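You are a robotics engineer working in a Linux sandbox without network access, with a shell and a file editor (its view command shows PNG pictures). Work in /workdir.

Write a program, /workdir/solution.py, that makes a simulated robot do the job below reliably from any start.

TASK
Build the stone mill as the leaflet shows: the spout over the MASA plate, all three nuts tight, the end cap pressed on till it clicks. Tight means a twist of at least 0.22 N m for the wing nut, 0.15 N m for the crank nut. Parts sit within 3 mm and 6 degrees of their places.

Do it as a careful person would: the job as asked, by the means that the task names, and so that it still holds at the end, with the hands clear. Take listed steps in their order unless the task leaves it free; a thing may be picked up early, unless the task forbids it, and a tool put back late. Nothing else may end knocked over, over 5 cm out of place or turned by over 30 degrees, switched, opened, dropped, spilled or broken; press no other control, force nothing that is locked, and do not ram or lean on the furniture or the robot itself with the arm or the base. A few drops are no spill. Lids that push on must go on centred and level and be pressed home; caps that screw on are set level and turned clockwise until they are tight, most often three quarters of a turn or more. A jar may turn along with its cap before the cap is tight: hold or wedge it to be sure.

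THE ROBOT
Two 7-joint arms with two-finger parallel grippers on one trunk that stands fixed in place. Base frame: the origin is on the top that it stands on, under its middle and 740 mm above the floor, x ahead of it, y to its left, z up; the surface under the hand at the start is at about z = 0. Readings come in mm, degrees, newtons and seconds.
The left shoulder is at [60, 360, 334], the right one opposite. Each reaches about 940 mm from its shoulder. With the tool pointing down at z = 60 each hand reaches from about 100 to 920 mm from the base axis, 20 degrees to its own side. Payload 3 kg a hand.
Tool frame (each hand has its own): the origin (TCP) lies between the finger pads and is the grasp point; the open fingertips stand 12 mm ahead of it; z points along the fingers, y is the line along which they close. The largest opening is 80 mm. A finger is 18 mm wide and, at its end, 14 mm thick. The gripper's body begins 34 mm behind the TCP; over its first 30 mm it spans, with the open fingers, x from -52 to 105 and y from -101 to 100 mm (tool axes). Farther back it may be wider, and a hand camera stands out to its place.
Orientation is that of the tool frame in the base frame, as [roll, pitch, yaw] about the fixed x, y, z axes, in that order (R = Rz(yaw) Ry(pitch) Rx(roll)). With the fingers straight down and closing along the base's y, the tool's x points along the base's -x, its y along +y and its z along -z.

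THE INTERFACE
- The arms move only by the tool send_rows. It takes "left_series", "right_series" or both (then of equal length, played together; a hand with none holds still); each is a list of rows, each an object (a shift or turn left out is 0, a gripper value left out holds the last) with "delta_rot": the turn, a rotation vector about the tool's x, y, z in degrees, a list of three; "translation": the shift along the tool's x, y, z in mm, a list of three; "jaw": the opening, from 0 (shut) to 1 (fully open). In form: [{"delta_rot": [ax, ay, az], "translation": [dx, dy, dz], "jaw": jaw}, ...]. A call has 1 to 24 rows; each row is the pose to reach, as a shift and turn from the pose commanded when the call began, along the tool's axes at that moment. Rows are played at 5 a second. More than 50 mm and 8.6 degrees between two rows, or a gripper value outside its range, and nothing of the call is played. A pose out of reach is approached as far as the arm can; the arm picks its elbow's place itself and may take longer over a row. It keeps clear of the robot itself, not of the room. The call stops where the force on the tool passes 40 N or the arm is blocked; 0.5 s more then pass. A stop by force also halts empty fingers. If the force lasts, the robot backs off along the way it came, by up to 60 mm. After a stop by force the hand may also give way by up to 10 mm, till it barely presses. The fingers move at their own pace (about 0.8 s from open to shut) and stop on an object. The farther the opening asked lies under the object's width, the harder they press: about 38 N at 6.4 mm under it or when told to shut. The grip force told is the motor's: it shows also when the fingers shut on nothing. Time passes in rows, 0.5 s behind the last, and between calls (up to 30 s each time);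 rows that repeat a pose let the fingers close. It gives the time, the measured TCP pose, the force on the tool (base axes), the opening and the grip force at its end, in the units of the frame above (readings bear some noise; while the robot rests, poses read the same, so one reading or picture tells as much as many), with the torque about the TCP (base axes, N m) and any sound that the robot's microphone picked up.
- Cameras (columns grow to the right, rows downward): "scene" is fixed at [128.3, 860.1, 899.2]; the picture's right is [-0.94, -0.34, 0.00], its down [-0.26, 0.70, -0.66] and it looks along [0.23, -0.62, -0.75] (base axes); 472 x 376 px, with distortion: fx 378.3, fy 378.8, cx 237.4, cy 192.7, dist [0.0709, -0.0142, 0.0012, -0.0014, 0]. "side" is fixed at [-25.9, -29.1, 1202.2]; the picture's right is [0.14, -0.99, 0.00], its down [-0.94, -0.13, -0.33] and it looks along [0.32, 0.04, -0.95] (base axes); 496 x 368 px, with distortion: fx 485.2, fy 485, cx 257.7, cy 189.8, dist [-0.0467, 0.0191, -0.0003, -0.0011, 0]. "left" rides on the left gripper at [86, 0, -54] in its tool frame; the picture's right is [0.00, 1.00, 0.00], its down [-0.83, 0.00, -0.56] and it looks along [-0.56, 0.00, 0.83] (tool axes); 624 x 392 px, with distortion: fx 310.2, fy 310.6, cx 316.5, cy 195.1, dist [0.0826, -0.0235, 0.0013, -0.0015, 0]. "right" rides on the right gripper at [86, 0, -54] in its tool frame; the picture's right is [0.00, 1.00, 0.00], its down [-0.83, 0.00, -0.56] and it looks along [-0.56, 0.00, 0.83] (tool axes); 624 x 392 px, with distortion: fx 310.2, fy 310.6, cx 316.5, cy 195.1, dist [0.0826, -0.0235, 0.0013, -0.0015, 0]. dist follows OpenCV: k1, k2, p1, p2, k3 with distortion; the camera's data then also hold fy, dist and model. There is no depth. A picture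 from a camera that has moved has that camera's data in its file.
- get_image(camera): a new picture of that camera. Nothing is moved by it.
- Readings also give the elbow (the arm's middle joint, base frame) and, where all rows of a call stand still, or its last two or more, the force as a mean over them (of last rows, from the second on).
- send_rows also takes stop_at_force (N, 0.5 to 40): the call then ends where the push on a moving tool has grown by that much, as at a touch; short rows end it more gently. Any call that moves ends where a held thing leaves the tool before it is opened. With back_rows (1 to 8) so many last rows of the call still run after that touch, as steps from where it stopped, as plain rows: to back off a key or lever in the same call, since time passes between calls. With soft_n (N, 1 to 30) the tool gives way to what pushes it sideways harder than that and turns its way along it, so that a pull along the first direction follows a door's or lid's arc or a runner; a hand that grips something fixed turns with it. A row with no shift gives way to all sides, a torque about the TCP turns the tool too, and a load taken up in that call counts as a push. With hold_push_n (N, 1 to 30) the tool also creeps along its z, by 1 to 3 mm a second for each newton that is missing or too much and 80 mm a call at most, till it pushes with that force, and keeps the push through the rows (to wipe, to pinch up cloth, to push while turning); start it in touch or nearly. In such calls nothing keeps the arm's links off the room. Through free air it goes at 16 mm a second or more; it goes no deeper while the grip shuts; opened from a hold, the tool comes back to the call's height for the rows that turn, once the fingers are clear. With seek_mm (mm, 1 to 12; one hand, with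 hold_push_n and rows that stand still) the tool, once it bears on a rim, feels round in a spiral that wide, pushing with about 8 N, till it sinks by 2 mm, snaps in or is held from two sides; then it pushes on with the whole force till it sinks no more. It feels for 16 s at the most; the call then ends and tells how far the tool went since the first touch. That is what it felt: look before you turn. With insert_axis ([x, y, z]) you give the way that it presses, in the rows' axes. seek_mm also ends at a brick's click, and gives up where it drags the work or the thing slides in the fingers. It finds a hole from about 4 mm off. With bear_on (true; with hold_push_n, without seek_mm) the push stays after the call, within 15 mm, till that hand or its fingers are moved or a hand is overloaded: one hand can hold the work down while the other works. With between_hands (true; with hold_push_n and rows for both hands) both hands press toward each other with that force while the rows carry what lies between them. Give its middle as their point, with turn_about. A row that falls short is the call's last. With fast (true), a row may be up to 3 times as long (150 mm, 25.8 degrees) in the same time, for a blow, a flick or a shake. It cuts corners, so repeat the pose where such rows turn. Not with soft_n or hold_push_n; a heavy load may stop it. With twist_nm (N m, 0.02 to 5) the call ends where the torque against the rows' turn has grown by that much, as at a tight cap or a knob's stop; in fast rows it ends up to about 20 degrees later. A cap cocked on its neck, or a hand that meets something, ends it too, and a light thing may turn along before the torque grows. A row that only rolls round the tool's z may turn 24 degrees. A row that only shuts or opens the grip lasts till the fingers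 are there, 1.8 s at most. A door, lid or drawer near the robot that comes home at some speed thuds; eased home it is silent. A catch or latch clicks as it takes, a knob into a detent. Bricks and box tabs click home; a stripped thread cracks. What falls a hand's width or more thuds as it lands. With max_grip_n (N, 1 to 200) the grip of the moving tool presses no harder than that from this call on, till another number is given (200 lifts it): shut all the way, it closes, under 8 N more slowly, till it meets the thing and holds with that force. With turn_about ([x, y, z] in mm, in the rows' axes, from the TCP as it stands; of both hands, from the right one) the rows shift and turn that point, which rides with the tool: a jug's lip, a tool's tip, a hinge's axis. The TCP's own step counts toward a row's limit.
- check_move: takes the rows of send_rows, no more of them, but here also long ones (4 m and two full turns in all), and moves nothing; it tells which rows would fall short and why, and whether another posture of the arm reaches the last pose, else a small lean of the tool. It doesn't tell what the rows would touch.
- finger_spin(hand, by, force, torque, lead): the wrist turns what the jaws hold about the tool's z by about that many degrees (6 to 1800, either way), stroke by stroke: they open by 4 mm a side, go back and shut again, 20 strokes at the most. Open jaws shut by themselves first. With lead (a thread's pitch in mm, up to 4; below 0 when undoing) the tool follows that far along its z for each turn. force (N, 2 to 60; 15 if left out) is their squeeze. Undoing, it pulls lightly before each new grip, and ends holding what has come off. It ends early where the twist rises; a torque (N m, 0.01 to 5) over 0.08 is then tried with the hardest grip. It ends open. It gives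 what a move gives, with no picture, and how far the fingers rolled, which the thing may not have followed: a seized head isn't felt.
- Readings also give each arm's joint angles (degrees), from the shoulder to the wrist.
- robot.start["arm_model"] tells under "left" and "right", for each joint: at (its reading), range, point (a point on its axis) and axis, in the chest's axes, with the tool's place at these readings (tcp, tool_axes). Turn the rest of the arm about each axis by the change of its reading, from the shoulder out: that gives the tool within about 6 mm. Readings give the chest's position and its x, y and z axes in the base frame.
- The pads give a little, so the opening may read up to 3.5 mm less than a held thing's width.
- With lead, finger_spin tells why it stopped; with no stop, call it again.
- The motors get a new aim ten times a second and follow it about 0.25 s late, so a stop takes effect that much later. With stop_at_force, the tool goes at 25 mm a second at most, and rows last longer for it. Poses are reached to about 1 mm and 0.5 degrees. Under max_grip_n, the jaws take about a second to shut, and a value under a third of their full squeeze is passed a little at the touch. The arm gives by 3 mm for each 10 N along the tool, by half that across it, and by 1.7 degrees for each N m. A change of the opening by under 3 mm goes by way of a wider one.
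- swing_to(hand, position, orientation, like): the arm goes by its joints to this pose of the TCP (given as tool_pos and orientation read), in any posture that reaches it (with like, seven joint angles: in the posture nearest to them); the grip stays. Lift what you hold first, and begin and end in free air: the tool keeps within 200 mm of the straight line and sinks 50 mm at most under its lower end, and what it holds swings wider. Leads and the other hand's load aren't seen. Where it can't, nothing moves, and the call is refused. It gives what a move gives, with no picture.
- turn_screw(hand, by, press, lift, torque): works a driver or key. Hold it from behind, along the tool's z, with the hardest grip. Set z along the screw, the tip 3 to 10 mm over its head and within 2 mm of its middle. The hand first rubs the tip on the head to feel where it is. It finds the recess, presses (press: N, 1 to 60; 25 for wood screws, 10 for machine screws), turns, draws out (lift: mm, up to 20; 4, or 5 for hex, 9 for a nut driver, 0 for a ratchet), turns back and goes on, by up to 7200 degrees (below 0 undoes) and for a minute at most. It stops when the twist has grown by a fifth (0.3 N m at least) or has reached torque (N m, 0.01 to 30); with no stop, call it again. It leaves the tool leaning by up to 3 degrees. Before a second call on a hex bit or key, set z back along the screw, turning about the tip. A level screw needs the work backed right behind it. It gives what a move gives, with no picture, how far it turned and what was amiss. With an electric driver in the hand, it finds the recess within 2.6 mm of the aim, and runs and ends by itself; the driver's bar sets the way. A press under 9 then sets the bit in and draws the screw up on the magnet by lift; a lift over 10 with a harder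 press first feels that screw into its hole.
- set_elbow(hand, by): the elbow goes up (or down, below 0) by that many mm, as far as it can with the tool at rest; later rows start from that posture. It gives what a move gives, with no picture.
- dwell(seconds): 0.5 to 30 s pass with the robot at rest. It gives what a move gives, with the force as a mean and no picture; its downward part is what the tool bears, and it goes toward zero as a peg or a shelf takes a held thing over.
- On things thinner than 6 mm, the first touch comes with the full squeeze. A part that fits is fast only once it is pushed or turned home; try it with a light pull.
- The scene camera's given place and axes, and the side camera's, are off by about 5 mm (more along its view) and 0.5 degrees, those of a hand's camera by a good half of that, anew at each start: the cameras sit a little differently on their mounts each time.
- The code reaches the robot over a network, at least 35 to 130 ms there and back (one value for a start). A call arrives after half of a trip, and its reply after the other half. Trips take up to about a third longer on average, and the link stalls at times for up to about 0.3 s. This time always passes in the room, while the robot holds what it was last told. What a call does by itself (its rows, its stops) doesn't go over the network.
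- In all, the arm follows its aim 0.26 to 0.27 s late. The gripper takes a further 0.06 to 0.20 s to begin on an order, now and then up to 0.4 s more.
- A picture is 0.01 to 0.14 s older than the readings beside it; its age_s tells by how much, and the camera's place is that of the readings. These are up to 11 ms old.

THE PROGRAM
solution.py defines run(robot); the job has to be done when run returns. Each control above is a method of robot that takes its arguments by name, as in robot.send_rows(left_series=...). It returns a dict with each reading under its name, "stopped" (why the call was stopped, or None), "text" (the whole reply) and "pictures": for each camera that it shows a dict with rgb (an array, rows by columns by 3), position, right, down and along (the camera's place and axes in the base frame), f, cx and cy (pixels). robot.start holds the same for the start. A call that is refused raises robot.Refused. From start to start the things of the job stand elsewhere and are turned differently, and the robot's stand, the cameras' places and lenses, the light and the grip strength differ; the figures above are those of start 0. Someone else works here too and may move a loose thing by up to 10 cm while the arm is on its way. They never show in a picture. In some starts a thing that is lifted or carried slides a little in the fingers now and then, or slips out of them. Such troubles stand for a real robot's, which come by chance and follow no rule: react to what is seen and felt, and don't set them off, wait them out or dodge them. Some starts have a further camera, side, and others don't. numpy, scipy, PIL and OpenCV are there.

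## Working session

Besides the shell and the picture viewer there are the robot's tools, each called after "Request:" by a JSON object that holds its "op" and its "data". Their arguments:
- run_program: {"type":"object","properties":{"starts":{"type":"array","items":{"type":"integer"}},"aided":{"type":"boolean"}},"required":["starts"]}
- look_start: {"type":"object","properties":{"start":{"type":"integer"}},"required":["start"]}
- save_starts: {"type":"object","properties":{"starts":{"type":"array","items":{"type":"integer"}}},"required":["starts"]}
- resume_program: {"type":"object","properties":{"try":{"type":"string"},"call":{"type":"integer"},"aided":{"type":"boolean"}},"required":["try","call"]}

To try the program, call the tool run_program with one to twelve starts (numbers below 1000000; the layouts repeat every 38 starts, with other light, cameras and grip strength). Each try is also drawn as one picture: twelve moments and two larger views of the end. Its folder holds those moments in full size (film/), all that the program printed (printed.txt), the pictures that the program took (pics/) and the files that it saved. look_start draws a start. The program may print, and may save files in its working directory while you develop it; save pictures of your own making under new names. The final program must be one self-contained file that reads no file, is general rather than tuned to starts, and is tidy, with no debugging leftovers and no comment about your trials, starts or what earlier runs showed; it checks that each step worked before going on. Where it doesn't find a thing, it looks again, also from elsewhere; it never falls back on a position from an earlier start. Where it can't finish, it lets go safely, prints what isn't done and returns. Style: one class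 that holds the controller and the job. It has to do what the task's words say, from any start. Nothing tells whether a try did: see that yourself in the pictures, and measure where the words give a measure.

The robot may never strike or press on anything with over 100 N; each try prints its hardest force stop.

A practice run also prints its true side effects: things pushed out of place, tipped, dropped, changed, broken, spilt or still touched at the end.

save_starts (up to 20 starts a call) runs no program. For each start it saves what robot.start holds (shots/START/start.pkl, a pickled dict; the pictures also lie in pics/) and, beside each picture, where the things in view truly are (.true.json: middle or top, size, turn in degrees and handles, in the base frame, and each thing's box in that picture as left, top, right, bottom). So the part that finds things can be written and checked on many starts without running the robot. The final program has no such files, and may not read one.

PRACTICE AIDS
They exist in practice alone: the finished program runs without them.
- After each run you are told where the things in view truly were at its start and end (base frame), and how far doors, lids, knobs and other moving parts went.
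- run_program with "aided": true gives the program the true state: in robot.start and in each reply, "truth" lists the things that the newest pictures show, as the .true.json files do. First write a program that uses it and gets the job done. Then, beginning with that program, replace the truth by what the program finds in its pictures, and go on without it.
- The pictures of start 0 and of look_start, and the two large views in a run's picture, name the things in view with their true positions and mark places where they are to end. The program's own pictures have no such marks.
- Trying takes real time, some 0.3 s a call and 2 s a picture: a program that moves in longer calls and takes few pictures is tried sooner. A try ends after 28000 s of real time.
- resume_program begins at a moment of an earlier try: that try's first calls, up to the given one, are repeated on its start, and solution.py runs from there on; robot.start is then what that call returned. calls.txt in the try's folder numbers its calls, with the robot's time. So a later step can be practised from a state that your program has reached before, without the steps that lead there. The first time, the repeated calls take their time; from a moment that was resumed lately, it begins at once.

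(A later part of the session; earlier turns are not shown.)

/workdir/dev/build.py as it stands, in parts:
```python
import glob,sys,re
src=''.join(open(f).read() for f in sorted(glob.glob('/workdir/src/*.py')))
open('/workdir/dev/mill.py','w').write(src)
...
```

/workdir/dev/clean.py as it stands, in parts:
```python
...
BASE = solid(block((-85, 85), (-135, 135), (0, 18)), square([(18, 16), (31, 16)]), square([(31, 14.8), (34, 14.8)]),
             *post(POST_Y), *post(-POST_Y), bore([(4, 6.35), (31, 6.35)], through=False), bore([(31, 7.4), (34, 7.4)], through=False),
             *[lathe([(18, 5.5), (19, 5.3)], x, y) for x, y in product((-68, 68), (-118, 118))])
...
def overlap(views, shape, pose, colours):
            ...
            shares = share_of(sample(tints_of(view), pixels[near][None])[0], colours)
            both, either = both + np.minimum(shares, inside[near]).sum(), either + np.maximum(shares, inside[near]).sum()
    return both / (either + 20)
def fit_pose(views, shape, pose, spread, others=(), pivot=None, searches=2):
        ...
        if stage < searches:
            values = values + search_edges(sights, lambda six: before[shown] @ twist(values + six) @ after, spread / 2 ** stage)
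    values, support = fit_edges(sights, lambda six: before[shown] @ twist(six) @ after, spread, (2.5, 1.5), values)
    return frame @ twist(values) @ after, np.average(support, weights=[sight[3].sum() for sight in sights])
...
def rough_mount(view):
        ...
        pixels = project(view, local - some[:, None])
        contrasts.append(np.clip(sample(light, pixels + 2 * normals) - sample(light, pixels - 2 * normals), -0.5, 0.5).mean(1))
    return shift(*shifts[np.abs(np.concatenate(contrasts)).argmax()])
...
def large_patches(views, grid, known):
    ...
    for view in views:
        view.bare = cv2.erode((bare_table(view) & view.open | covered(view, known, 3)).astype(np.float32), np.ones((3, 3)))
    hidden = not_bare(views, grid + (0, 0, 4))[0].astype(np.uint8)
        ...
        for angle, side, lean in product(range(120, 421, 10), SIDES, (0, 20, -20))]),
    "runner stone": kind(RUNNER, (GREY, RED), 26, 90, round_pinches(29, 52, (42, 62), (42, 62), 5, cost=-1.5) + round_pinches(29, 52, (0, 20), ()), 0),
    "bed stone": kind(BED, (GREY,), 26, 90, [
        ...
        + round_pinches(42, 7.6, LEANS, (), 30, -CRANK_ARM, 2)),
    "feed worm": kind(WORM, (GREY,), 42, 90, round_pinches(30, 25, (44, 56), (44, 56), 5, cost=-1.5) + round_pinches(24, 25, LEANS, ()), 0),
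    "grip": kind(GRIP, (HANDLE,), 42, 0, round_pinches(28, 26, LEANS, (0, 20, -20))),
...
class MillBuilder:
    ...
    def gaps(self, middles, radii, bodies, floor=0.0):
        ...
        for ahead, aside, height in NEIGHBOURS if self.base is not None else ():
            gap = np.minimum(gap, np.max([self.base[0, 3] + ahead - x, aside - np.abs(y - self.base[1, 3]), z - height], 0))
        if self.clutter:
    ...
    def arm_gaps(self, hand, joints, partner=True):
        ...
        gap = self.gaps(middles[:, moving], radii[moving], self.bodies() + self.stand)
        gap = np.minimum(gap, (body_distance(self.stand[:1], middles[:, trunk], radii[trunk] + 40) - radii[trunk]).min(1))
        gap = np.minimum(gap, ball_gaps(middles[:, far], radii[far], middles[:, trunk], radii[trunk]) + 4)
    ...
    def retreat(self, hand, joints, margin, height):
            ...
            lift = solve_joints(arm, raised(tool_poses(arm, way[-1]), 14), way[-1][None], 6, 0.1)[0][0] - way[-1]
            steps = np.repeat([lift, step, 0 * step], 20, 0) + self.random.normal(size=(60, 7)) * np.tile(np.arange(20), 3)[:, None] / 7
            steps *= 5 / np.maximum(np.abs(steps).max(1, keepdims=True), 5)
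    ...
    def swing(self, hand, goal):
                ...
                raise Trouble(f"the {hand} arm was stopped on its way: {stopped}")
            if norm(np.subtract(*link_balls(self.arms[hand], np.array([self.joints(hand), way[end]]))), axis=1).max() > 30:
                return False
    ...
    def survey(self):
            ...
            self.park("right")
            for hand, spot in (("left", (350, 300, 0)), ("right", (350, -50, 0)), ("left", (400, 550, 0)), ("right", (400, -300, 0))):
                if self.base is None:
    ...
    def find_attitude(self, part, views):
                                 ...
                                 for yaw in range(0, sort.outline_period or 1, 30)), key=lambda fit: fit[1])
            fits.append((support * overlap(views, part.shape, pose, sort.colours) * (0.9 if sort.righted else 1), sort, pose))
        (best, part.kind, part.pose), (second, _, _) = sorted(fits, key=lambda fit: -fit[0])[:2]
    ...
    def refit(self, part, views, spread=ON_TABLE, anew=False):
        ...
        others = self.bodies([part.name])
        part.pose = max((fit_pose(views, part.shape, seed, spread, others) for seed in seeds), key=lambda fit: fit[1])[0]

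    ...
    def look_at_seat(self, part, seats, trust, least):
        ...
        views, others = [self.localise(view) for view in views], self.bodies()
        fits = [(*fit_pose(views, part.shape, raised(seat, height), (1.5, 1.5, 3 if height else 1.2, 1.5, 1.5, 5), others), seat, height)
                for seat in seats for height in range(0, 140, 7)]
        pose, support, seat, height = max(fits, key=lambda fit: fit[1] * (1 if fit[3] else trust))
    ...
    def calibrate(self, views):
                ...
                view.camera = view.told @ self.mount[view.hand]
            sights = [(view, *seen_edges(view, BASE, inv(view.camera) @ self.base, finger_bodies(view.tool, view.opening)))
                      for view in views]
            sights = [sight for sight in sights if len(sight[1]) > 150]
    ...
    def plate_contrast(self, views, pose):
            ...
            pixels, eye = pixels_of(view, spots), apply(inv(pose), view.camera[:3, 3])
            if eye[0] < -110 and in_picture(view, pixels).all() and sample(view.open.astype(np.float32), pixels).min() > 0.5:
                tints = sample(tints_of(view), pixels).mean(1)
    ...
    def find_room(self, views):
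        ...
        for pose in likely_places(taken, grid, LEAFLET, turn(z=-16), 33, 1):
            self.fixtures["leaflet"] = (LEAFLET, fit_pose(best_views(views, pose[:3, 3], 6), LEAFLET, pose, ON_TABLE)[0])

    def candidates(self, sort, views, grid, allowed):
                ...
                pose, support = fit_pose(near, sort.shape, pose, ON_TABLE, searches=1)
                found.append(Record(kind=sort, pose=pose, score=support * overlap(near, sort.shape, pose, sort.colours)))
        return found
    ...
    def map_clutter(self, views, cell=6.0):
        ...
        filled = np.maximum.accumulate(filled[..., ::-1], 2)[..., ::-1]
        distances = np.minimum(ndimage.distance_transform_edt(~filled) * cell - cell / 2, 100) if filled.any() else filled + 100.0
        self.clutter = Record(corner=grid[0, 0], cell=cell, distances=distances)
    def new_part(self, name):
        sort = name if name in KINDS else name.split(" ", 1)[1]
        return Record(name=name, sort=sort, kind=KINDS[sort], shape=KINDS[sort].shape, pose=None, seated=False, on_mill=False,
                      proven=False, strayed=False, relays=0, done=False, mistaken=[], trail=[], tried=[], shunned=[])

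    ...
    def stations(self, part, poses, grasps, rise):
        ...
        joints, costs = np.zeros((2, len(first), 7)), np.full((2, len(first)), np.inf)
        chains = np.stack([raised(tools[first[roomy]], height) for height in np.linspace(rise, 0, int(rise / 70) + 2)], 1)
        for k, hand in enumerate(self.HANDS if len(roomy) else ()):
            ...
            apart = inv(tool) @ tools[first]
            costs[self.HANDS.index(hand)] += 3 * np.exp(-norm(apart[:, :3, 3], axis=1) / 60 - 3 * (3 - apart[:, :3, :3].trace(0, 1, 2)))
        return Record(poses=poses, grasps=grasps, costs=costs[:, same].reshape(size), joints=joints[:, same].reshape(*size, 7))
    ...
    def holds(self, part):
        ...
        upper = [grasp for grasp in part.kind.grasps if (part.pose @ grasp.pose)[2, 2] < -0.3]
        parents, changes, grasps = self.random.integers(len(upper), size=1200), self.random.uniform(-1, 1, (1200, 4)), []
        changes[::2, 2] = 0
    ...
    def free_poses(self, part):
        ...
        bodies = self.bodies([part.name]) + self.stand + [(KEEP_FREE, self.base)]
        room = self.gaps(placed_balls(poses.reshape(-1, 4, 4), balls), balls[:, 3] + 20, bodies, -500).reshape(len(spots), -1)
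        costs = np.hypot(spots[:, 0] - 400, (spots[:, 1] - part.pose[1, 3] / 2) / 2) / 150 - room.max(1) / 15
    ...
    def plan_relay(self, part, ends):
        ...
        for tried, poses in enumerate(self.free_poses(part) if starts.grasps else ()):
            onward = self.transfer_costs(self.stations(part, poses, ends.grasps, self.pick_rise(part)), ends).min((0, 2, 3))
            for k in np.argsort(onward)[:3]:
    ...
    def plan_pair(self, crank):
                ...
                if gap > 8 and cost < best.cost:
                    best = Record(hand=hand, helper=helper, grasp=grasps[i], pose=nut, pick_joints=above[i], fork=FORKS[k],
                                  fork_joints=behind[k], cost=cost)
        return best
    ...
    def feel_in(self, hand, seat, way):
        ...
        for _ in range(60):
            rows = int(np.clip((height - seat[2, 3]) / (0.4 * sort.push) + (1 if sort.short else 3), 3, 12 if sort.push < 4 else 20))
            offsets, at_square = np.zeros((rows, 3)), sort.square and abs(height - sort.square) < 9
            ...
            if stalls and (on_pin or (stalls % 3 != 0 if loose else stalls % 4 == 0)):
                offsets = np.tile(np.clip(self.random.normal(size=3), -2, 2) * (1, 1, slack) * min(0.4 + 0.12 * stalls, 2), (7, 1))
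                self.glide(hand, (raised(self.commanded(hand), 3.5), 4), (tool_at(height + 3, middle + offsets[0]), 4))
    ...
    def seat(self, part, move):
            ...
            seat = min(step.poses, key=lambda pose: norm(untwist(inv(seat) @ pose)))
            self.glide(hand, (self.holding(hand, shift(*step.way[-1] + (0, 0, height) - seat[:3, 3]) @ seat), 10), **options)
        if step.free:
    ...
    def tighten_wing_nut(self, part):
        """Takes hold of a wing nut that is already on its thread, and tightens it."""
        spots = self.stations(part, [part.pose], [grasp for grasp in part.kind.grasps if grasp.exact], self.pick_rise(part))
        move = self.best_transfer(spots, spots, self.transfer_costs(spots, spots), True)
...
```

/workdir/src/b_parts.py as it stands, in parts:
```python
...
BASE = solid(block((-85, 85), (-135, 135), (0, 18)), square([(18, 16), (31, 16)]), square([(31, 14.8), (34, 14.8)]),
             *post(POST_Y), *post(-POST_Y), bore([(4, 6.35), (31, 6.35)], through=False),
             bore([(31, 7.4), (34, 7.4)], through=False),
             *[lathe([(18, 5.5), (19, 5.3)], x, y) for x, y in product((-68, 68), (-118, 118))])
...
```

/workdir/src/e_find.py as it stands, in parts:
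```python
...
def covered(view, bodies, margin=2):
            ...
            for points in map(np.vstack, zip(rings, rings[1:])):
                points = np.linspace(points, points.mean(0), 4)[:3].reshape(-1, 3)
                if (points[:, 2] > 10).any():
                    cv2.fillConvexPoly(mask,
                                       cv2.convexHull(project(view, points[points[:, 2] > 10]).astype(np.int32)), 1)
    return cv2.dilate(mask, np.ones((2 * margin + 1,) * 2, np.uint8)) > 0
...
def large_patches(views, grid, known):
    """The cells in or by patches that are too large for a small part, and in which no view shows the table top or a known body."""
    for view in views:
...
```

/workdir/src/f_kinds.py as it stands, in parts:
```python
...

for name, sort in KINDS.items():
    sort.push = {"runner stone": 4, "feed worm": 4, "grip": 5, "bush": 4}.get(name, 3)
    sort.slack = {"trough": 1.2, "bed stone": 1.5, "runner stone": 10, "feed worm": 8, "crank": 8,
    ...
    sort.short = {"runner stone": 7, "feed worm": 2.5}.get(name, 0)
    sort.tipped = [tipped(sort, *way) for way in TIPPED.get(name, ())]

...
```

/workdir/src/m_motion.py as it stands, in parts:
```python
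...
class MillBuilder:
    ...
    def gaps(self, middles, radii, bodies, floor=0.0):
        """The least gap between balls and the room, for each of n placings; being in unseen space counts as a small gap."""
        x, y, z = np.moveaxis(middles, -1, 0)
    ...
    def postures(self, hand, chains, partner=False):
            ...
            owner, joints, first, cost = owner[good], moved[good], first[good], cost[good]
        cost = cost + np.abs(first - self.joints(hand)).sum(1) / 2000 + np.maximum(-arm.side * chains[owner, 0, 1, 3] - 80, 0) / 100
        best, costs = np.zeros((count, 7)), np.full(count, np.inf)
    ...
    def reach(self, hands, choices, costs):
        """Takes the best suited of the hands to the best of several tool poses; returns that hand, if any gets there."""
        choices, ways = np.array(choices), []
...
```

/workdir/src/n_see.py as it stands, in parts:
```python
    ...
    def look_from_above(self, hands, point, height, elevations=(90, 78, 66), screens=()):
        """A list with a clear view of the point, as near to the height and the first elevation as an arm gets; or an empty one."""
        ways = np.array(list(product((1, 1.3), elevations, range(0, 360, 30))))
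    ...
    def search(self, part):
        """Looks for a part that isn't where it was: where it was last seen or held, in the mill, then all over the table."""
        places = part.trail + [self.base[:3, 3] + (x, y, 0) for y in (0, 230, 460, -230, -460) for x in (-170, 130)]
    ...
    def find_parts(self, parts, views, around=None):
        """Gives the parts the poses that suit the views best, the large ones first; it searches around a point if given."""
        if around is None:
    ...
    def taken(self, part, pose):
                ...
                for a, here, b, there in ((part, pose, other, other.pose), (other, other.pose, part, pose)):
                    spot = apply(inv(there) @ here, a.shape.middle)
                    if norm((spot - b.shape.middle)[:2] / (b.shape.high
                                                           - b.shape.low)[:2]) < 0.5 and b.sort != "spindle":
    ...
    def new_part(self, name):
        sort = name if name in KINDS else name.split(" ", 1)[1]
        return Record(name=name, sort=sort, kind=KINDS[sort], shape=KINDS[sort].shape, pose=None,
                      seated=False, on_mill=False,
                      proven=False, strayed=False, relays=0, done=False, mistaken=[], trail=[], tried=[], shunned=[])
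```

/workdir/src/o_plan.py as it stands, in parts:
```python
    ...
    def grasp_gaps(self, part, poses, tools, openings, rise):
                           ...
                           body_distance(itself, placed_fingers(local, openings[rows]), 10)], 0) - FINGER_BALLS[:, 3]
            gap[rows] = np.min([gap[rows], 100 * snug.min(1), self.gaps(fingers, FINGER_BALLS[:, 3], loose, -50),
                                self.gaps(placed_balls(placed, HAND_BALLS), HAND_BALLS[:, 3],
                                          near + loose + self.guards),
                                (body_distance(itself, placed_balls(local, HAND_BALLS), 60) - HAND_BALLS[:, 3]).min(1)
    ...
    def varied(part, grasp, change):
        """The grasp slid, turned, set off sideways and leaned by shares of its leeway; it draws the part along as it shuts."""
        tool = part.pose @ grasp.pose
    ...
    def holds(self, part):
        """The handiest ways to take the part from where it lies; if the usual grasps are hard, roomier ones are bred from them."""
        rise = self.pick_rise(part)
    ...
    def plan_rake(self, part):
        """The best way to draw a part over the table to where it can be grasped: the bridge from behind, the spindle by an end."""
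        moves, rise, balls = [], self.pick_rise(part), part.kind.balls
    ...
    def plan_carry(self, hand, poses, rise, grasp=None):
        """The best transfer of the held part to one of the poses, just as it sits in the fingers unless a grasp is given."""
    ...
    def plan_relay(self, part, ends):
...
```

```bash
cd /workdir; cat > dev/e1.py <<'EOF'
import sys,re;sys.path.insert(0,'dev')
from sub import *
def rs(f,a,b):
    p='/workdir/src/'+f;s=open(p).read()
    pat=r'\s+'.join(map(re.escape,a.split()))
    m=list(re.finditer(pat,s));assert len(m)==1,(f,a,len(m))
    open(p,'w').write(s[:m[0].start()]+b+s[m[0].end():])
rs('b_parts.py','''*post(POST_Y), *post(-POST_Y), bore([(4, 6.35), (31, 6.35)], through=False), bore([(31, 7.4), (34, 7.4)], through=False),''',
'''*post(POST_Y), *post(-POST_Y),
             bore([(4, 6.35), (31, 6.35)], through=False), bore([(31, 7.4), (34, 7.4)], through=False),''')
rs('c_arm.py','''(55, 90, 60), (-55, -90, 60), (-90, 70, 60), (90, -70, 60), (0, 140, 0), (0, -140, 0)):''','''(55, 90, 60), (-55, -90, 60), (-90, 70, 60), (90, -70, 60), (0, 140, 0), (0, -140, 0)):''')
rs('e_find.py','''points = np.linspace(points, points.mean(0), 4)[:3].reshape(-1, 3) if (points[:, 2] > 10).any():
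 cv2.fillConvexPoly(mask, cv2.convexHull(project(view, points[points[:, 2] > 10]).astype(np.int32)), 1)''',
'''points = np.linspace(points, points.mean(0), 4)[:3].reshape(-1, 3)
                ahead = points[points[:, 2] > 10]
                if len(ahead):
                    cv2.fillConvexPoly(mask, cv2.convexHull(project(view, ahead).astype(np.int32)), 1)''')
rs('e_find.py','''both, either = both + np.minimum(shares, inside[near]).sum(), either + np.maximum(shares, inside[near]).sum()''',
'''both += np.minimum(shares, inside[near]).sum()
            either += np.maximum(shares, inside[near]).sum()''')
rs('e_find.py','''search_edges(sights, lambda six: before[shown] @ twist(values + six) @ after, spread / 2 ** stage)''',
'''search_edges(sights, lambda six: before[shown] @ twist(values + six) @ after,
                                           spread / 2 ** stage)''')
rs('e_find.py','''contrasts.append(np.clip(sample(light, pixels + 2 * normals) - sample(light, pixels - 2 * normals), -0.5, 0.5).mean(1))''',
'''steps = sample(light, pixels + 2 * normals) - sample(light, pixels - 2 * normals)
        contrasts.append(np.clip(steps, -0.5, 0.5).mean(1))''')
rs('e_find.py','''view.bare = cv2.erode((bare_table(view) & view.open | covered(view, known, 3)).astype(np.float32), np.ones((3, 3)))''',
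'''bare = (bare_table(view) & view.open) | covered(view, known, 3)
        view.bare = cv2.erode(bare.astype(np.float32), np.ones((3, 3)))''')
rs('e_find.py','''"""The cells in or by patches that are too large for a small part, and in which no view shows the table top or a known body."""''',
'''"""The cells in or by patches too large for a small part, in which no view shows the table top or a known body."""''')
rs('f_kinds.py','''kind(RUNNER, (GREY, RED), 26, 90, round_pinches(29, 52, (42, 62), (42, 62), 5, cost=-1.5) + round_pinches(29, 52, (0, 20), ()), 0),''',
'''kind(RUNNER, (GREY, RED), 26, 90, [
        *round_pinches(29, 52, (42, 62), (42, 62), 5, cost=-1.5), *round_pinches(29, 52, (0, 20), ())], 0),''')
rs('f_kinds.py','''kind(WORM, (GREY,), 42, 90, round_pinches(30, 25, (44, 56), (44, 56), 5, cost=-1.5) + round_pinches(24, 25, LEANS, ()), 0),''',
'''kind(WORM, (GREY,), 42, 90, [
        *round_pinches(30, 25, (44, 56), (44, 56), 5, cost=-1.5), *round_pinches(24, 25, LEANS, ())], 0),''')
cut('f_kinds.py','\nfor name, sort in KINDS.items():','    sort.tipped =','''# Degrees by which a part is rocked when it sticks, and by how much a grasp on it may slide, turn and be set off.
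SLACKS = {"trough": 1.2, "bed stone": 1.5, "runner stone": 10, "feed worm": 8, "crank": 8, "bridge": 0.5}
LEEWAYS = {"spindle": (18, 5, 25), "bridge": (8, 5, 20), "wing nut": (3, 25, 25), "trough": (3, 4, 0),
           "bed stone": (2, 3, 0), "hopper": (2, 4, 0), "crank": (3, 5, 0), "runner stone": (3, 15, 8),
           "feed worm": (4.5, 15, 4), "grip": (4.5, 15, 3)}

for name, sort in KINDS.items():
    sort.push = {"runner stone": 4, "feed worm": 4, "grip": 5, "bush": 4}.get(name, 3)
    sort.slack, sort.leeway = SLACKS.get(name, 0), LEEWAYS.get(name, (5, 15, 25))
    sort.pivot = 5 if name in ("trough", "spindle", "crank", "bridge", "bed stone", "hopper") else 1
    sort.square = {"runner stone": 124, "feed worm": 126, "crank": 182}.get(name)
    sort.short = {"runner stone": 7, "feed worm": 2.5}.get(name, 0)
''')
rs('m_motion.py','''gap = np.minimum(gap, np.max([self.base[0, 3] + ahead - x, aside - np.abs(y - self.base[1, 3]), z - height], 0))''',
'''sides = [self.base[0, 3] + ahead - x, aside - np.abs(y - self.base[1, 3]), z - height]
            gap = np.minimum(gap, np.max(sides, 0))''')
rs('m_motion.py','''gap = np.minimum(gap, (body_distance(self.stand[:1], middles[:, trunk], radii[trunk] + 40) - radii[trunk]).min(1))''',
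'''from_pole = body_distance(self.stand[:1], middles[:, trunk], radii[trunk] + 40) - radii[trunk]
        gap = np.minimum(gap, from_pole.min(1))''')
rs('m_motion.py','''steps = np.repeat([lift, step, 0 * step], 20, 0) + self.random.normal(size=(60, 7)) * np.tile(np.arange(20), 3)[:, None] / 7''',
'''scatter = self.random.normal(size=(60, 7)) * np.tile(np.arange(20), 3)[:, None] / 7
            steps = np.repeat([lift, step, 0 * step], 20, 0) + scatter''')
rs('m_motion.py','''if norm(np.subtract(*link_balls(self.arms[hand], np.array([self.joints(hand), way[end]]))), axis=1).max() > 30:''',
'''reached, meant = link_balls(self.arms[hand], np.array([self.joints(hand), way[end]]))
            if norm(reached - meant, axis=1).max() > 30:''')
rs('m_motion.py','''cost = cost + np.abs(first - self.joints(hand)).sum(1) / 2000 + np.maximum(-arm.side * chains[owner, 0, 1, 3] - 80, 0) / 100''',
'''across = np.maximum(-arm.side * chains[owner, 0, 1, 3] - 80, 0)
        cost = cost + np.abs(first - self.joints(hand)).sum(1) / 2000 + across / 100''')
rs('m_motion.py','''"""The least gap between balls and the room, for each of n placings; being in unseen space counts as a small gap."""''',
'''"""The least gap between balls and the room, for each of n placings; unseen space counts as a small gap."""''')
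rs('m_motion.py','''"""Takes the best suited of the hands to the best of several tool poses; returns that hand, if any gets there."""''',
'''"""Takes the best suited hand to the best of several tool poses; returns that hand, if any gets there."""''')
rs('n_see.py','''"""A list with a clear view of the point, as near to the height and the first elevation as an arm gets; or an empty one."""''',
'''"""A list with one clear view of the point, from near the height and the first elevation; or an empty list."""''')
rs('n_see.py','''"""Looks for a part that isn't where it was: where it was last seen or held, in the mill, then all over the table."""''',
'''"""Looks for a lost part: where it was last seen or held, in the mill, then all over the table."""''')
rs('n_see.py','''"""Gives the parts the poses that suit the views best, the large ones first; it searches around a point if given."""''',
'''"""Gives the parts the poses that suit the views best, the large ones first; around a point, if one is given."""''')
rs('n_see.py','''for hand, spot in (("left", (350, 300, 0)), ("right", (350, -50, 0)), ("left", (400, 550, 0)), ("right", (400, -300, 0))):''',
'''for hand, spot in zip(2 * self.HANDS, ((350, 300, 0), (350, -50, 0), (400, 550, 0), (400, -300, 0))):''')
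rs('n_see.py','''fits.append((support * overlap(views, part.shape, pose, sort.colours) * (0.9 if sort.righted else 1), sort, pose))''',
'''score = support * overlap(views, part.shape, pose, sort.colours)
            fits.append((score * (0.9 if sort.righted else 1), sort, pose))''')
rs('n_see.py','''part.pose = max((fit_pose(views, part.shape, seed, spread, others) for seed in seeds), key=lambda fit: fit[1])[0]''',
'''fits = [fit_pose(views, part.shape, seed, spread, others) for seed in seeds]
        part.pose = max(fits, key=lambda fit: fit[1])[0]''')
rs('n_see.py','''fits = [(*fit_pose(views, part.shape, raised(seat, height), (1.5, 1.5, 3 if height else 1.2, 1.5, 1.5, 5), others), seat, height)
 for seat in seats for height in range(0, 140, 7)]''',
'''fits = [(*fit_pose(views, part.shape, raised(seat, height), spread, others), seat, height)
                for seat in seats for height in range(0, 140, 7)
                for spread in [(1.5, 1.5, 3 if height else 1.2, 1.5, 1.5, 5)]]''')
rs('n_see.py','''sights = [(view, *seen_edges(view, BASE, inv(view.camera) @ self.base, finger_bodies(view.tool, view.opening)))''',
'''sights = [(view, *seen_edges(view, BASE, inv(view.camera) @ self.base,
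                                         finger_bodies(view.tool, view.opening)))''')
rs('n_see.py','''if eye[0] < -110 and in_picture(view, pixels).all() and sample(view.open.astype(np.float32), pixels).min() > 0.5:''',
'''facing = eye[0] < -110 and in_picture(view, pixels).all()
            if facing and sample(view.open.astype(np.float32), pixels).min() > 0.5:''')
rs('n_see.py','''self.fixtures["leaflet"] = (LEAFLET, fit_pose(best_views(views, pose[:3, 3], 6), LEAFLET, pose, ON_TABLE)[0])''',
'''fitted = fit_pose(best_views(views, pose[:3, 3], 6), LEAFLET, pose, ON_TABLE)[0]
            self.fixtures["leaflet"] = (LEAFLET, fitted)''')
rs('n_see.py','''found.append(Record(kind=sort, pose=pose, score=support * overlap(near, sort.shape, pose, sort.colours)))''',
'''score = support * overlap(near, sort.shape, pose, sort.colours)
                found.append(Record(kind=sort, pose=pose, score=score))''')
rs('n_see.py','''spot = apply(inv(there) @ here, a.shape.middle)
 if norm((spot - b.shape.middle)[:2] / (b.shape.high - b.shape.low)[:2]) < 0.5 and b.sort != "spindle":''',
'''apart = apply(inv(there) @ here, a.shape.middle) - b.shape.middle
                    if norm(apart[:2] / (b.shape.high - b.shape.low)[:2]) < 0.5 and b.sort != "spindle":''')
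rs('n_see.py','''distances = np.minimum(ndimage.distance_transform_edt(~filled) * cell - cell / 2, 100) if filled.any() else filled + 100.0''',
'''distances = np.full(filled.shape, 100.0)
        if filled.any():
            distances = np.minimum(ndimage.distance_transform_edt(~filled) * cell - cell / 2, distances)''')
rs('n_see.py','''return Record(name=name, sort=sort, kind=KINDS[sort], shape=KINDS[sort].shape, pose=None, seated=False, on_mill=False,
 proven=False, strayed=False, relays=0, done=False, mistaken=[], trail=[], tried=[], shunned=[])''',
'''return Record(name=name, sort=sort, kind=KINDS[sort], shape=KINDS[sort].shape, pose=None,
                      seated=False, on_mill=False, proven=False, strayed=False, done=False,
                      relays=0, mistaken=[], trail=[], tried=[], shunned=[])''')
rs('o_plan.py','''gap[rows] = np.min([gap[rows], 100 * snug.min(1), self.gaps(fingers, FINGER_BALLS[:, 3], loose, -50),
 self.gaps(placed_balls(placed, HAND_BALLS), HAND_BALLS[:, 3], near + loose + self.guards),
 (body_distance(itself, placed_balls(local, HAND_BALLS), 60) - HAND_BALLS[:, 3]).min(1) + 3], 0)''',
'''from_room = self.gaps(placed_balls(placed, HAND_BALLS), HAND_BALLS[:, 3], near + loose + self.guards)
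            from_part = (body_distance(itself, placed_balls(local, HAND_BALLS), 60) - HAND_BALLS[:, 3]).min(1)
            gap[rows] = np.min([gap[rows], 100 * snug.min(1), self.gaps(fingers, FINGER_BALLS[:, 3], loose, -50),
                                from_room, from_part + 3], 0)''')
rs('o_plan.py','''chains = np.stack([raised(tools[first[roomy]], height) for height in np.linspace(rise, 0, int(rise / 70) + 2)], 1)''',
'''heights = np.linspace(rise, 0, int(rise / 70) + 2)
        chains = np.stack([raised(tools[first[roomy]], height) for height in heights], 1)''')
rs('o_plan.py','''costs[self.HANDS.index(hand)] += 3 * np.exp(-norm(apart[:, :3, 3], axis=1) / 60 - 3 * (3 - apart[:, :3, :3].trace(0, 1, 2)))''',
'''unlike = norm(apart[:, :3, 3], axis=1) / 60 + 3 * (3 - apart[:, :3, :3].trace(0, 1, 2))
            costs[self.HANDS.index(hand)] += 3 * np.exp(-unlike)''')
rs('o_plan.py','''parents, changes, grasps = self.random.integers(len(upper), size=1200), self.random.uniform(-1, 1, (1200, 4)), []''',
'''parents, grasps = self.random.integers(len(upper), size=1200), []
        changes = self.random.uniform(-1, 1, (1200, 4))''')
rs('o_plan.py','''room = self.gaps(placed_balls(poses.reshape(-1, 4, 4), balls), balls[:, 3] + 20, bodies, -500).reshape(len(spots), -1)''',
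'''middles = placed_balls(poses.reshape(-1, 4, 4), balls)
        room = self.gaps(middles, balls[:, 3] + 20, bodies, -500).reshape(len(spots), -1)''')
rs('o_plan.py','''onward = self.transfer_costs(self.stations(part, poses, ends.grasps, self.pick_rise(part)), ends).min((0, 2, 3))''',
'''halts = self.stations(part, poses, ends.grasps, self.pick_rise(part))
            onward = self.transfer_costs(halts, ends).min((0, 2, 3))''')
rs('o_plan.py','''grasp=grasps[i], pose=nut, pick_joints=above[i], fork=FORKS[k], fork_joints=behind[k], cost=cost)''',
'''grasp=grasps[i], pose=nut, pick_joints=above[i],
                                  fork=FORKS[k], fork_joints=behind[k], cost=cost)''')
for a,b in (('"""The grasp slid, turned, set off sideways and leaned by shares of its leeway; it draws the part along as it shuts."""','"""The grasp slid, turned, set off and leaned by shares of its leeway; it draws the part along as it shuts."""'),
('"""The handiest ways to take the part from where it lies; if the usual grasps are hard, roomier ones are bred from them."""','"""The handiest ways to take the part where it lies; if the usual grasps are hard, roomier ones are bred."""'),
('"""The best way to draw a part over the table to where it can be grasped: the bridge from behind, the spindle by an end."""','"""The best way to draw a part to where it can be grasped: the bridge from behind, the spindle by an end."""'),
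('"""The best transfer of the held part to one of the poses, just as it sits in the fingers unless a grasp is given."""','"""The best transfer of the held part to one of the poses, as it sits in the fingers or in the given grasp."""'),
('"""The best transfer to a spot on the table from which the seat can be reached; its cost is that of both ways."""','"""The best transfer to a spot on the table from which the seat can be reached, with the cost of both ways."""'),
('"""The best postures for one hand to turn the crank nut while the other forks the pin of a crank at this pose."""','"""The best postures for one hand to turn the crank nut while the other forks the pin of this crank."""'),
('"""The loose part without which this one would be the easiest to take, or else the nearest; None if there is none near."""','"""The loose part nearby without which this one would be the easiest to take, or else the nearest, if any."""')):rs('o_plan.py',a,b)
for a,b in (('"""Picks the part up as suits the stations best, and returns the plan; if it is hemmed in, a neighbour is moved away."""','"""Picks the part up as suits the stations best and returns the plan; a neighbour in the way is moved away."""'),
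('"""Takes the held part to above its place, or to another of the poses if it has slid; returns the place and a view."""','"""Takes the held part to above its place, or above another of the poses if it has slid; returns it and a view."""'.replace('Takes the held part to above its place, or above another of the poses if it has slid; returns it and a view.','Takes the held part over its place, or over another pose if it has slid; returns that place and a view.')),
('''"""The crank's pose near this yaw that suits the views best, and its support; it droops until its nut is tight."""''','''"""The crank's best fitting pose near this yaw, and its support; it droops until its nut is tight."""'''),
('A weak grip slides round on a tight nut, so less twist is asked each time, though always more than the task does.','A weak grip slides round on a tight nut, so less twist is asked each time, but always more than the task asks.'),
('"""Puts the held part down on the open table; if it has swung too far in the fingers, the table swings it back."""','"""Puts the held part down on the open table; if it has swung far in the fingers, the table swings it back."""'),
('cost = self.plan_direct(part, ends).cost - ends.costs.min() if part.sort == "spindle" else self.hold_cost(part)','''cost = (self.plan_direct(part, ends).cost - ends.costs.min() if part.sort == "spindle"
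                        else self.hold_cost(part))'''),
('''rows = int(np.clip((height - seat[2, 3]) / (0.4 * sort.push) + (1 if sort.short else 3), 3, 12 if sort.push < 4 else 20))''',
'''rows = (height - seat[2, 3]) / (0.4 * sort.push) + (1 if sort.short else 3)
            rows = int(np.clip(rows, 3, 12 if sort.push < 4 else 20))'''),
('''offsets = np.tile(np.clip(self.random.normal(size=3), -2, 2) * (1, 1, slack) * min(0.4 + 0.12 * stalls, 2), (7, 1))''',
'''scatter = np.clip(self.random.normal(size=3), -2, 2) * (1, 1, slack)
                offsets = np.tile(scatter * min(0.4 + 0.12 * stalls, 2), (7, 1))'''),
('''self.glide(hand, (self.holding(hand, shift(*step.way[-1] + (0, 0, height) - seat[:3, 3]) @ seat), 10), **options)''',
'''over_entry = shift(*step.way[-1] + (0, 0, height) - seat[:3, 3]) @ seat
            self.glide(hand, (self.holding(hand, over_entry), 10), **options)'''),
('''spots = self.stations(part, [part.pose], [grasp for grasp in part.kind.grasps if grasp.exact], self.pick_rise(part))''',
'''grasps = [grasp for grasp in part.kind.grasps if grasp.exact]
        spots = self.stations(part, [part.pose], grasps, self.pick_rise(part))'''),
('''raised(part.pose, home + height - part.pose[2, 3]), (1, 1, 1.5, 0.1, 0.1, 15), self.bodies([part.name])) for height in (0, 3.5, 7)]''',
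'''raised(part.pose, home + height - part.pose[2, 3]),
                         (1, 1, 1.5, 0.1, 0.1, 15), self.bodies([part.name])) for height in (0, 3.5, 7)]'''),
):rs('q_work.py',a,b)
EOF
python3 dev/e1.py && python3 dev/build.py final && python3 dev/lint.py && python3 dev/undef.py; awk 'length>120' dev/clean.py
```

```text
never called __init__
2518 lines; longest 120 ; >130: 0 >120: 0
unknown attrs {'shape'}
```

```bash
cd /workdir; python3 dev/lg.py 037_start78 "PART first wing" "PART second wing" | head -40; echo; python3 dev/lg.py 034_start60 "PART crank nut" "PART grip" | head -50
```

```text
PART first wing nut
 plan first wing nut left False 8.05 [0.0 0.0 17.85 0.0 20.0 0.0]
  (7 swings)
 confirm [0.31 0.01 0.0 -0.0 -0.0 0.16] 0.67
 confirm [-0.01 -0.12 -0.05 -0.0 -0.0 -0.18] 0.64
CHECKPOINT trouble2 402
 TROUBLE the fingers missed the first wing nut
 plan first wing nut right False 10.93 [0.0 0.0 17.85 0.0 20.0 0.0]
  (9 swings)
 confirm [-1.11 1.75 -0.0 -0.0 -0.0 -1.44] 0.75
 confirm [0.04 0.04 -0.31 -0.0 -0.0 0.01] 0.63
 grasp [0.08 0.18 0.31 -0.28 0.11 0.24] 0.67 14.5
  (2 swings)
CHECKPOINT trouble3 422
 TROUBLE the first wing nut slipped out of the fingers
  (5 swings)
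  (1 swings)
  (6 swings)
 attitude [(np.float64(0.35) 0) (np.float64(0.07) 97) (np.float64(0.11) 51) (np.float64(0.14) 180)]
INSPECT first wing nut True 0.41 (array([336.2 244.7]) np.float64(47.0))
 plan first wing nut right True 4.68 [0.0 0.0 15.5 0.0 -0.0 180.0]
  (8 swings)
 confirm [2.3 0.16 -0.0 0.0 0.0 0.11] 0.66
 confirm [-0.32 -0.01 -0.73 0.0 -0.0 0.03] 0.43
 grasp [-0.4 0.08 0.03 -0.27 -0.0 0.06] 0.64 15.2
  (10 swings)
 slid [0.05 -0.01 0.05 0.0 0.05 -0.02] 0.66 0.64
 drift [0.14 -0.32 0.06 -0.0 -0.02 -0.02] 0.72
 mate [-0.04 -0.01 4.0 0.0 -0.0 8.85]
 slid [0.02 0.0 0.02 0.01 0.04 -0.02] 0.64 0.64
 drift [0.27 -0.23 0.05 0.01 -0.02 -0.02] 0.73
 mate [-0.0 -0.0 4.0 0.0 -0.0 8.66]
 felt 0 -0.66 [0.0 0.0 0.0] [-1.2 1.6 3.6]
 felt 0 -0.66 [0.0 0.0 0.0] [0.1 1.8 3.7]
 seated at [0.02 112.45 159.34 0.15 -0.12 134.87]
 stroke 180 180.4 0.15 [-0.36 112.59 158.72] [-0.01 0.03 -0.04] [-3.7 2.8 1.2] 15.0 None
 stroke 180 180.3 0.15 [-0.43 112.55 158.09] [-0.04 0.0 -0.01] [-1.4 -0.7 2.5] 15.2 None
 stroke 179.3 179.4 0.15 [-0.43 112.67 157.47] [-0.03 -0.02 -0.05] [-0.1 2.3 2.0] 15.3 None
 stroke 178.8 179.3 0.15 [-0.46 112.88 156.85] [-0.05 -0.05 -0.04] [-0.6 4.2 0.8] 15.2 None
 stroke 179.1 179.1 0.15 [-0.34 112.88 156.22] [0.0 -0.02 -0.04] [2.5 0.0 2.9] 15.2 None

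PART crank nut
 plan crank nut left True 1.76 [0.0 0.0 17.0 -0.0 -0.0 -150.0]
  (5 swings)
 confirm [-1.44 -0.7 0.0 0.0 0.0 -0.05] 0.59
 confirm [0.19 0.11 0.77 0.0 -0.0 0.0] 0.43
 grasp [-0.06 -0.28 0.5 0.21 0.11 0.03] 0.44 25.3
  (5 swings)
 slid [0.0 0.01 -0.0 -0.01 0.02 0.0] 0.57 0.44
 drift [1.2 0.05 0.16 0.0 -0.04 0.01] 0.36
 mate [-0.25 -0.02 163.72 -0.29 -0.18 99.66] 0.19
 slid [0.01 0.01 -0.0 -0.01 0.04 0.0] 0.53 0.44
 drift [0.56 -0.09 0.04 -0.0 -0.02 0.0] 0.29
 mate [-0.12 -0.01 163.72 -0.11 -0.23 99.77] 0.25
 felt 0 6.18 [0.0 0.0 0.0] [0.2 -0.8 3.3]
 felt 1 6.18 [0.0 0.0 0.0] [0.0 -1.1 3.7]
 felt 2 6.28 [0.0 0.0 0.0] [-0.8 1.0 2.0]
 drift [0.6 -0.11 0.05 -0.0 -0.02 0.01] 0.3
 slid [0.01 0.01 -0.02 -0.01 0.01 0.0] 0.53 0.44
 felt 3 6.48 [0.0 0.0 0.0] [0.2 -0.1 2.9]
 felt 4 6.28 [0.33 -0.05 0.0] [-0.4 -0.2 2.7]
 felt 5 6.68 [0.0 0.0 0.0] [-0.9 -1.1 3.4]
 drift [0.49 -0.04 -0.03 -0.0 -0.02 0.0] 0.29
 slid [0.02 0.01 -0.01 -0.01 0.01 0.0] 0.54 0.44
 felt 6 6.5 [0.0 0.0 0.0] [-0.3 -0.4 2.0]
 felt 7 6.4 [0.0 0.0 0.0] [-0.9 0.2 3.6]
 felt 8 6.6 [0.69 1.53 0.0] [-0.5 0.2 3.5]
 drift [0.44 -0.18 0.04 -0.0 -0.01 0.0] 0.31
 slid [0.0 0.01 -0.01 -0.01 -0.0 0.0] 0.55 0.44
 felt 9 6.09 [0.0 0.0 0.0] [-0.5 -0.8 3.6]
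 felt 10 5.99 [0.0 0.0 0.0] [0.4 -0.9 4.4]
 felt 11 5.99 [0.0 0.0 0.0] [0.9 -0.6 2.7]
 drift [0.92 -0.04 0.18 0.0 -0.02 0.01] 0.28
 slid [0.02 0.01 -0.0 -0.01 0.01 0.0] 0.54 0.44
 felt 12 6.49 [-1.26 1.37 0.0] [0.4 -0.6 3.6]
 felt 13 6.09 [0.0 0.0 0.0] [-1.5 -0.8 2.7]
 felt 14 6.09 [0.0 0.0 0.0] [-1.2 -0.4 3.4]
 drift [0.41 0.06 -0.02 0.0 -0.01 0.0] 0.3
 slid [0.02 0.01 -0.01 -0.01 -0.01 0.0] 0.56 0.44
CHECKPOINT trouble3 652
 TROUBLE the crank nut would not go down
  (4 swings)
 slid [0.03 -0.0 -0.01 -0.01 -0.04 0.0] 0.64 0.44
 confirm [-1.26 0.38 0.0 -0.0 0.0 0.0] 0.61
 plan crank nut left True 2.73 [0.0 0.0 17.0 -0.0 -0.0 -150.0]
  (1 swings)
 confirm [0.06 0.24 0.0 -0.0 0.0 0.0] 0.59
 confirm [0.36 0.22 0.95 -0.0 0.0 0.0] 0.44
 grasp [-1.53 -0.02 0.96 -0.18 0.2 -0.01] 0.5 25.1
  (3 swings)
 slid [0.03 -0.0 0.01 -0.0 0.0 0.0] 0.51 0.5
```

```bash
cd /workdir; python3 dev/lg.py 034_start60 "PART crank nut" "PART grip" | sed -n 50,66p; for s in 74 75 76 77 78 80 90 97 100; do echo == $s; python3 dev/lg.py 037_start$s "PART crank nut" "PART grip" | grep -E "felt|grasp|seated at" | head -8; done; python3 dev/lg.py 032_start41 "PART crank nut" "PART grip" | grep -E "felt|grasp|seated at|mate" | head -40
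```

```text
 slid [0.03 -0.0 0.01 -0.0 0.0 0.0] 0.51 0.5
 drift [0.58 -0.83 -0.03 -0.03 -0.02 0.02] 0.46
 mate [-0.11 0.11 163.64 1.32 -1.91 99.49] 0.27
 slid [0.02 -0.01 -0.01 0.0 -0.01 0.0] 0.51 0.5
 drift [0.82 -0.87 -0.02 -0.03 -0.03 0.01] 0.45
 mate [-0.14 0.16 163.63 0.96 -1.34 99.3] 0.24
 felt 0 6.35 [0.0 0.0 0.0] [0.2 0.9 3.5]
 felt 1 6.35 [0.0 0.0 0.0] [-0.2 -0.6 2.5]
 felt 2 6.05 [0.0 0.0 0.0] [-0.7 -0.5 2.1]
 drift [0.58 -0.94 0.02 -0.03 -0.03 0.0] 0.46
 slid [0.02 0.01 -0.03 -0.01 -0.0 -0.0] 0.51 0.5
 felt 3 6.18 [0.0 0.0 0.0] [-1.1 -0.7 3.1]
 felt 4 6.18 [-0.9 0.94 0.0] [-0.1 -0.2 3.3]
 felt 5 0.47 [0.0 0.0 0.0] [-1.0 -1.4 0.8]
 felt 0 0.47 [0.0 0.0 0.0] [-0.7 -2.6 3.0]
 seated at [0.34 -0.13 189.47 0.16 0.21 115.18]
 stroke 97.86 98.0 0.15 [0.4 -0.29 189.2] [-0.02 -0.01 0.03] [1.2 -3.2 2.6] 25.1 None
== 74
 grasp [0.04 0.07 -0.16 -0.03 0.02 -0.01] 0.46 25.0
 felt 0 5.83 [0.0 0.0 0.0] [-0.6 0.7 5.3]
 felt 1 -0.47 [0.0 0.0 0.0] [0.6 -0.3 5.1]
 seated at [0.42 -0.13 188.53 0.04 0.14 -63.16]
 pair {'hand': 'left' 'helper': 'right' 'grasp': namespace(pose=array([[1. -0. -0. 0.],
== 75
 grasp [-1.07 0.1 0.87 0.11 -0.22 -0.14] 0.26 25.3
 felt 0 5.76 [0.0 0.0 0.0] [-0.6 0.3 4.0]
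 felt 1 5.76 [0.0 0.0 0.0] [0.1 -0.3 4.3]
 felt 2 5.76 [0.0 0.0 0.0] [-0.2 0.2 3.6]
 felt 3 -0.19 [0.0 0.0 0.0] [-0.5 -0.9 4.5]
 seated at [-0.06 0.23 188.81 -0.12 0.0 25.06]
 pair {'hand': 'left' 'helper': 'right' 'grasp': namespace(pose=array([[1. -0. -0. 0.],
== 76
 grasp [0.17 -0.14 0.66 -0.09 0.04 -0.13] 0.49 24.8
 felt 0 -0.64 [0.0 0.0 0.0] [-4.5 1.7 6.6]
 felt 0 -0.54 [-1.12 0.42 0.0] [-0.3 -0.1 3.3]
 seated at [-0.12 -0.53 188.46 -0.05 -0.19 15.82]
 pair {'hand': 'left' 'helper': 'right' 'grasp': namespace(pose=array([[1. -0. -0. 0.],
== 77
 grasp [-0.73 0.22 0.08 0.01 0.11 0.24] 0.49 25.0
 felt 0 6.49 [0.0 0.0 0.0] [-0.4 0.2 3.3]
 felt 1 6.39 [0.0 0.0 0.0] [0.6 0.2 3.2]
 felt 2 6.39 [0.0 0.0 0.0] [0.5 -1.0 3.3]
 felt 3 3.02 [0.0 0.0 0.0] [-1.7 -1.7 0.0]
 felt 0 0.32 [0.0 0.0 0.0] [-3.0 -2.5 4.6]
 seated at [-0.21 -0.4 189.32 0.1 0.07 96.12]
 pair {'hand': 'left' 'helper': 'right' 'grasp': namespace(pose=array([[1. -0. -0. 0.],
== 78
 grasp [-0.25 0.12 -0.49 -0.01 -0.02 0.0] 0.56 25.0
 felt 0 6.69 [0.0 0.0 0.0] [-1.0 0.7 2.4]
 felt 1 6.89 [0.0 0.0 0.0] [0.7 1.0 3.0]
 felt 2 6.89 [0.0 0.0 0.0] [-0.4 -0.7 2.9]
 felt 3 2.04 [0.0 0.0 0.0] [-0.1 -0.5 -1.2]
 felt 0 0.74 [0.0 0.0 0.0] [-0.8 0.8 4.6]
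 seated at [-0.39 -1.12 189.74 0.01 -0.16 39.11]
 pair {'hand': 'left' 'helper': 'right' 'grasp': namespace(pose=array([[1. -0. -0. 0.],
== 80
 grasp [-0.44 0.11 0.28 -0.04 -0.05 -0.05] 0.47 24.9
 grasp [-0.44 0.21 0.13 0.05 0.01 0.04] 0.45 24.7
 felt 0 0.35 [0.0 0.0 0.0] [-1.0 2.6 5.7]
 felt 0 0.35 [-0.31 0.81 0.0] [-0.6 0.5 3.7]
 seated at [0.08 0.17 189.35 0.07 0.18 143.51]
 pair {'hand': 'left' 'helper': 'right' 'grasp': namespace(pose=array([[1. -0. -0. 0.],
== 90
 grasp [0.34 -0.05 0.08 -0.12 -0.17 -0.0] 0.52 25.0
 felt 0 0.13 [0.0 0.0 0.0] [-1.1 -0.7 3.3]
 felt 0 0.13 [0.0 0.0 0.0] [-1.3 -1.1 2.3]
 seated at [0.0 -1.31 189.13 -0.07 0.15 -97.47]
 pair {'hand': 'left' 'helper': 'right' 'grasp': namespace(pose=array([[1. -0. -0. 0.],
== 97
 grasp [-0.89 0.02 0.58 -0.09 -0.01 -0.09] 0.55 25.4
 felt 0 6.33 [0.0 0.0 0.0] [0.4 0.0 2.7]
 felt 1 4.23 [0.0 0.0 0.0] [0.4 -0.1 0.3]
 felt 0 0.23 [0.0 0.0 0.0] [0.7 -0.9 2.2]
 seated at [0.08 -0.49 189.23 -0.08 -0.1 -139.53]
 pair {'hand': 'left' 'helper': 'right' 'grasp': namespace(pose=array([[1. -0. -0. 0.],
== 100
 grasp [0.43 -0.21 -0.1 0.04 -0.03 -0.0] 0.53 24.7
 grasp [0.63 -0.1 0.25 0.03 -0.09 0.01] 0.63 24.7
 felt 0 5.78 [0.0 0.0 0.0] [-0.7 0.6 4.2]
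 felt 1 5.78 [0.0 0.0 0.0] [-0.6 -0.7 4.8]
 felt 2 0.88 [0.0 0.0 0.0] [0.6 -0.2 0.0]
 felt 0 -0.42 [0.0 0.0 0.0] [-1.1 -0.8 4.1]
 seated at [0.1 -0.09 188.58 -0.01 0.03 39.96]
 pair {'hand': 'left' 'helper': 'right' 'grasp': namespace(pose=array([[1. -0. -0. 0.],
 grasp [-0.33 0.03 0.02 -0.06 0.1 -0.03] 0.59 25.0
 grasp [-0.76 0.09 -0.16 0.12 -0.12 0.06] 0.56 24.6
 grasp [0.74 -0.09 0.61 0.11 -0.15 -0.16] 0.49 24.8
 grasp [-0.44 0.26 0.72 -0.07 0.28 -0.07] 0.41 24.7
 grasp [-0.25 0.2 -1.19 0.14 0.23 -0.05] 0.43 24.9
 grasp [2.16 0.02 -0.36 -0.01 0.0 -0.1] 0.34 24.9
 mate [0.04 -0.12 163.72 1.06 -0.87 101.46] 0.42
 mate [0.07 -0.13 163.73 0.58 -0.43 101.13] 0.39
 felt 0 4.68 [0.0 0.0 0.0] [-0.4 0.2 1.2]
 felt 0 4.58 [0.0 0.0 0.0] [-0.5 -1.1 3.6]
 felt 1 4.68 [0.0 0.0 0.0] [-0.3 -0.1 3.2]
 felt 2 4.68 [0.0 0.0 0.0] [0.2 0.7 1.3]
 felt 3 4.67 [0.0 0.0 0.0] [-0.6 0.2 1.1]
 felt 4 4.67 [0.98 1.4 0.0] [0.7 -0.3 3.2]
 felt 5 4.57 [0.0 0.0 0.0] [0.4 1.0 3.6]
 felt 6 4.7 [0.0 0.0 0.0] [-0.4 1.0 3.5]
 felt 7 4.49 [0.0 0.0 0.0] [-0.4 -0.9 3.3]
 felt 8 4.5 [-1.95 1.22 0.0] [-0.2 -0.2 3.8]
 felt 9 4.75 [0.0 0.0 0.0] [1.7 -0.7 3.5]
 felt 10 4.75 [0.0 0.0 0.0] [0.6 -0.3 4.1]
 felt 11 4.75 [0.0 0.0 0.0] [0.9 -0.3 3.7]
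 felt 12 4.6 [-2.74 -0.04 0.0] [-1.1 0.8 2.8]
 felt 13 4.8 [0.0 0.0 0.0] [-1.0 -1.3 3.5]
 felt 14 4.8 [0.0 0.0 0.0] [-1.8 0.7 4.0]
 grasp [1.92 -0.09 -0.19 0.03 -0.06 -0.09] 0.36 24.9
 mate [0.36 0.1 163.71 3.85 -0.33 101.72] 0.52
 mate [0.24 0.06 163.71 3.95 -2.1 102.14] 0.59
 felt 0 4.99 [0.0 0.0 0.0] [-1.0 0.1 3.6]
 felt 1 4.99 [0.0 0.0 0.0] [0.0 0.5 3.1]
 felt 2 4.99 [0.0 0.0 0.0] [-0.6 -0.2 4.6]
 felt 3 5.18 [0.0 0.0 0.0] [-1.4 -1.0 3.8]
 felt 4 5.28 [1.26 -0.9 0.0] [-0.5 0.6 3.9]
 felt 5 5.38 [0.0 0.0 0.0] [0.3 1.2 4.5]
 felt 6 5.05 [0.0 0.0 0.0] [-1.4 0.8 4.0]
 felt 7 5.05 [0.0 0.0 0.0] [-0.9 -1.3 3.7]
 felt 8 4.95 [-0.9 -0.3 0.0] [-0.1 0.3 3.7]
 felt 9 5.15 [0.0 0.0 0.0] [-0.6 -0.2 4.6]
 felt 10 4.95 [0.0 0.0 0.0] [0.0 0.9 3.3]
 felt 11 4.95 [0.0 0.0 0.0] [0.2 1.2 3.3]
 felt 12 5.1 [0.83 2.63 0.0] [-0.7 -0.1 4.5]
```

```bash
cd /workdir; python3 dev/lg.py 037_start78 "PART first wing" "PART second wing" full | head -16
```

```text
PART first wing nut
 plan first wing nut left False 8.05 [0.0 0.0 17.85 0.0 20.0 0.0]
 #389 670.0 l n1 [0. 0. 0.][0. 0. 0.] -> [262.0 792.7 468.1] [-180.0 0.1 -148.8] F[0.2 0.1 -0.1] M[0.02 0.01 -0.02] o26.7 g0.1 
  (7 swings)
#397 look
 confirm [0.31 0.01 0.0 -0.0 -0.0 0.16] 0.67
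 #398 687.8 l n12 [-19.2 0.3 50.6][0.1 0.1 -0. ] {saf: 6} -> [451.2 163.9 24.2] [179.9 -20.1 -167.9] F[-0.5 -0.3 0.8] M[-0.04 -0.06 0.0] o26.7 g0.1 
#399 look
 confirm [-0.01 -0.12 -0.05 -0.0 -0.0 -0.18] 0.64
 #400 689.3 l n4 [-2.6 0. 6.3][-0.1 -0. 0.2] {saf: 5} -> [451.1 163.8 22.8] [-179.9 -19.6 -167.9] F[-0.5 -0.3 1.4] M[0.03 -0.08 0.0] o26.7 g0.0 stopped in row 3 (left hand): the force on the tool changed by as much as was asked; the commanded pose now lies on the row's line as far along as the tool got  stopped in row 3 (left ha
 #401 690.5 l n1 [0. 0. 0.][0. 0. 0.] -> [452.7 163.8 25.6] [180.0 -19.9 -167.8] F[1.5 1.4 7.5] M[0.02 -0.07 0.0] o2.9 g35.0 
 #402 692.1 l n1 [0. 0. 0.][0. 0. 0.] -> [452.6 163.8 25.6] [180.0 -19.9 -167.8] F[0.1 0.5 -0.2] M[0.02 -0.02 -0.03] o26.6 g0.0 
CHECKPOINT trouble2 402
 TROUBLE the fingers missed the first wing nut
 #403 696.4 l n18 [27.5 -0.4 -81.8][-0.1 0.3 -0.1] {saf: 20} -> [453.3 163.8 109.0] [-180.0 -20.4 -167.8] F[-0.4 0.2 -0.4] M[0.02 0.01 0.0] o26.6 g0.1 
 plan first wing nut right False 10.93 [0.0 0.0 17.85 0.0 20.0 0.0]Exception ignored on flushing sys.stdout:
BrokenPipeError: [Errno 32] Broken pipe
```

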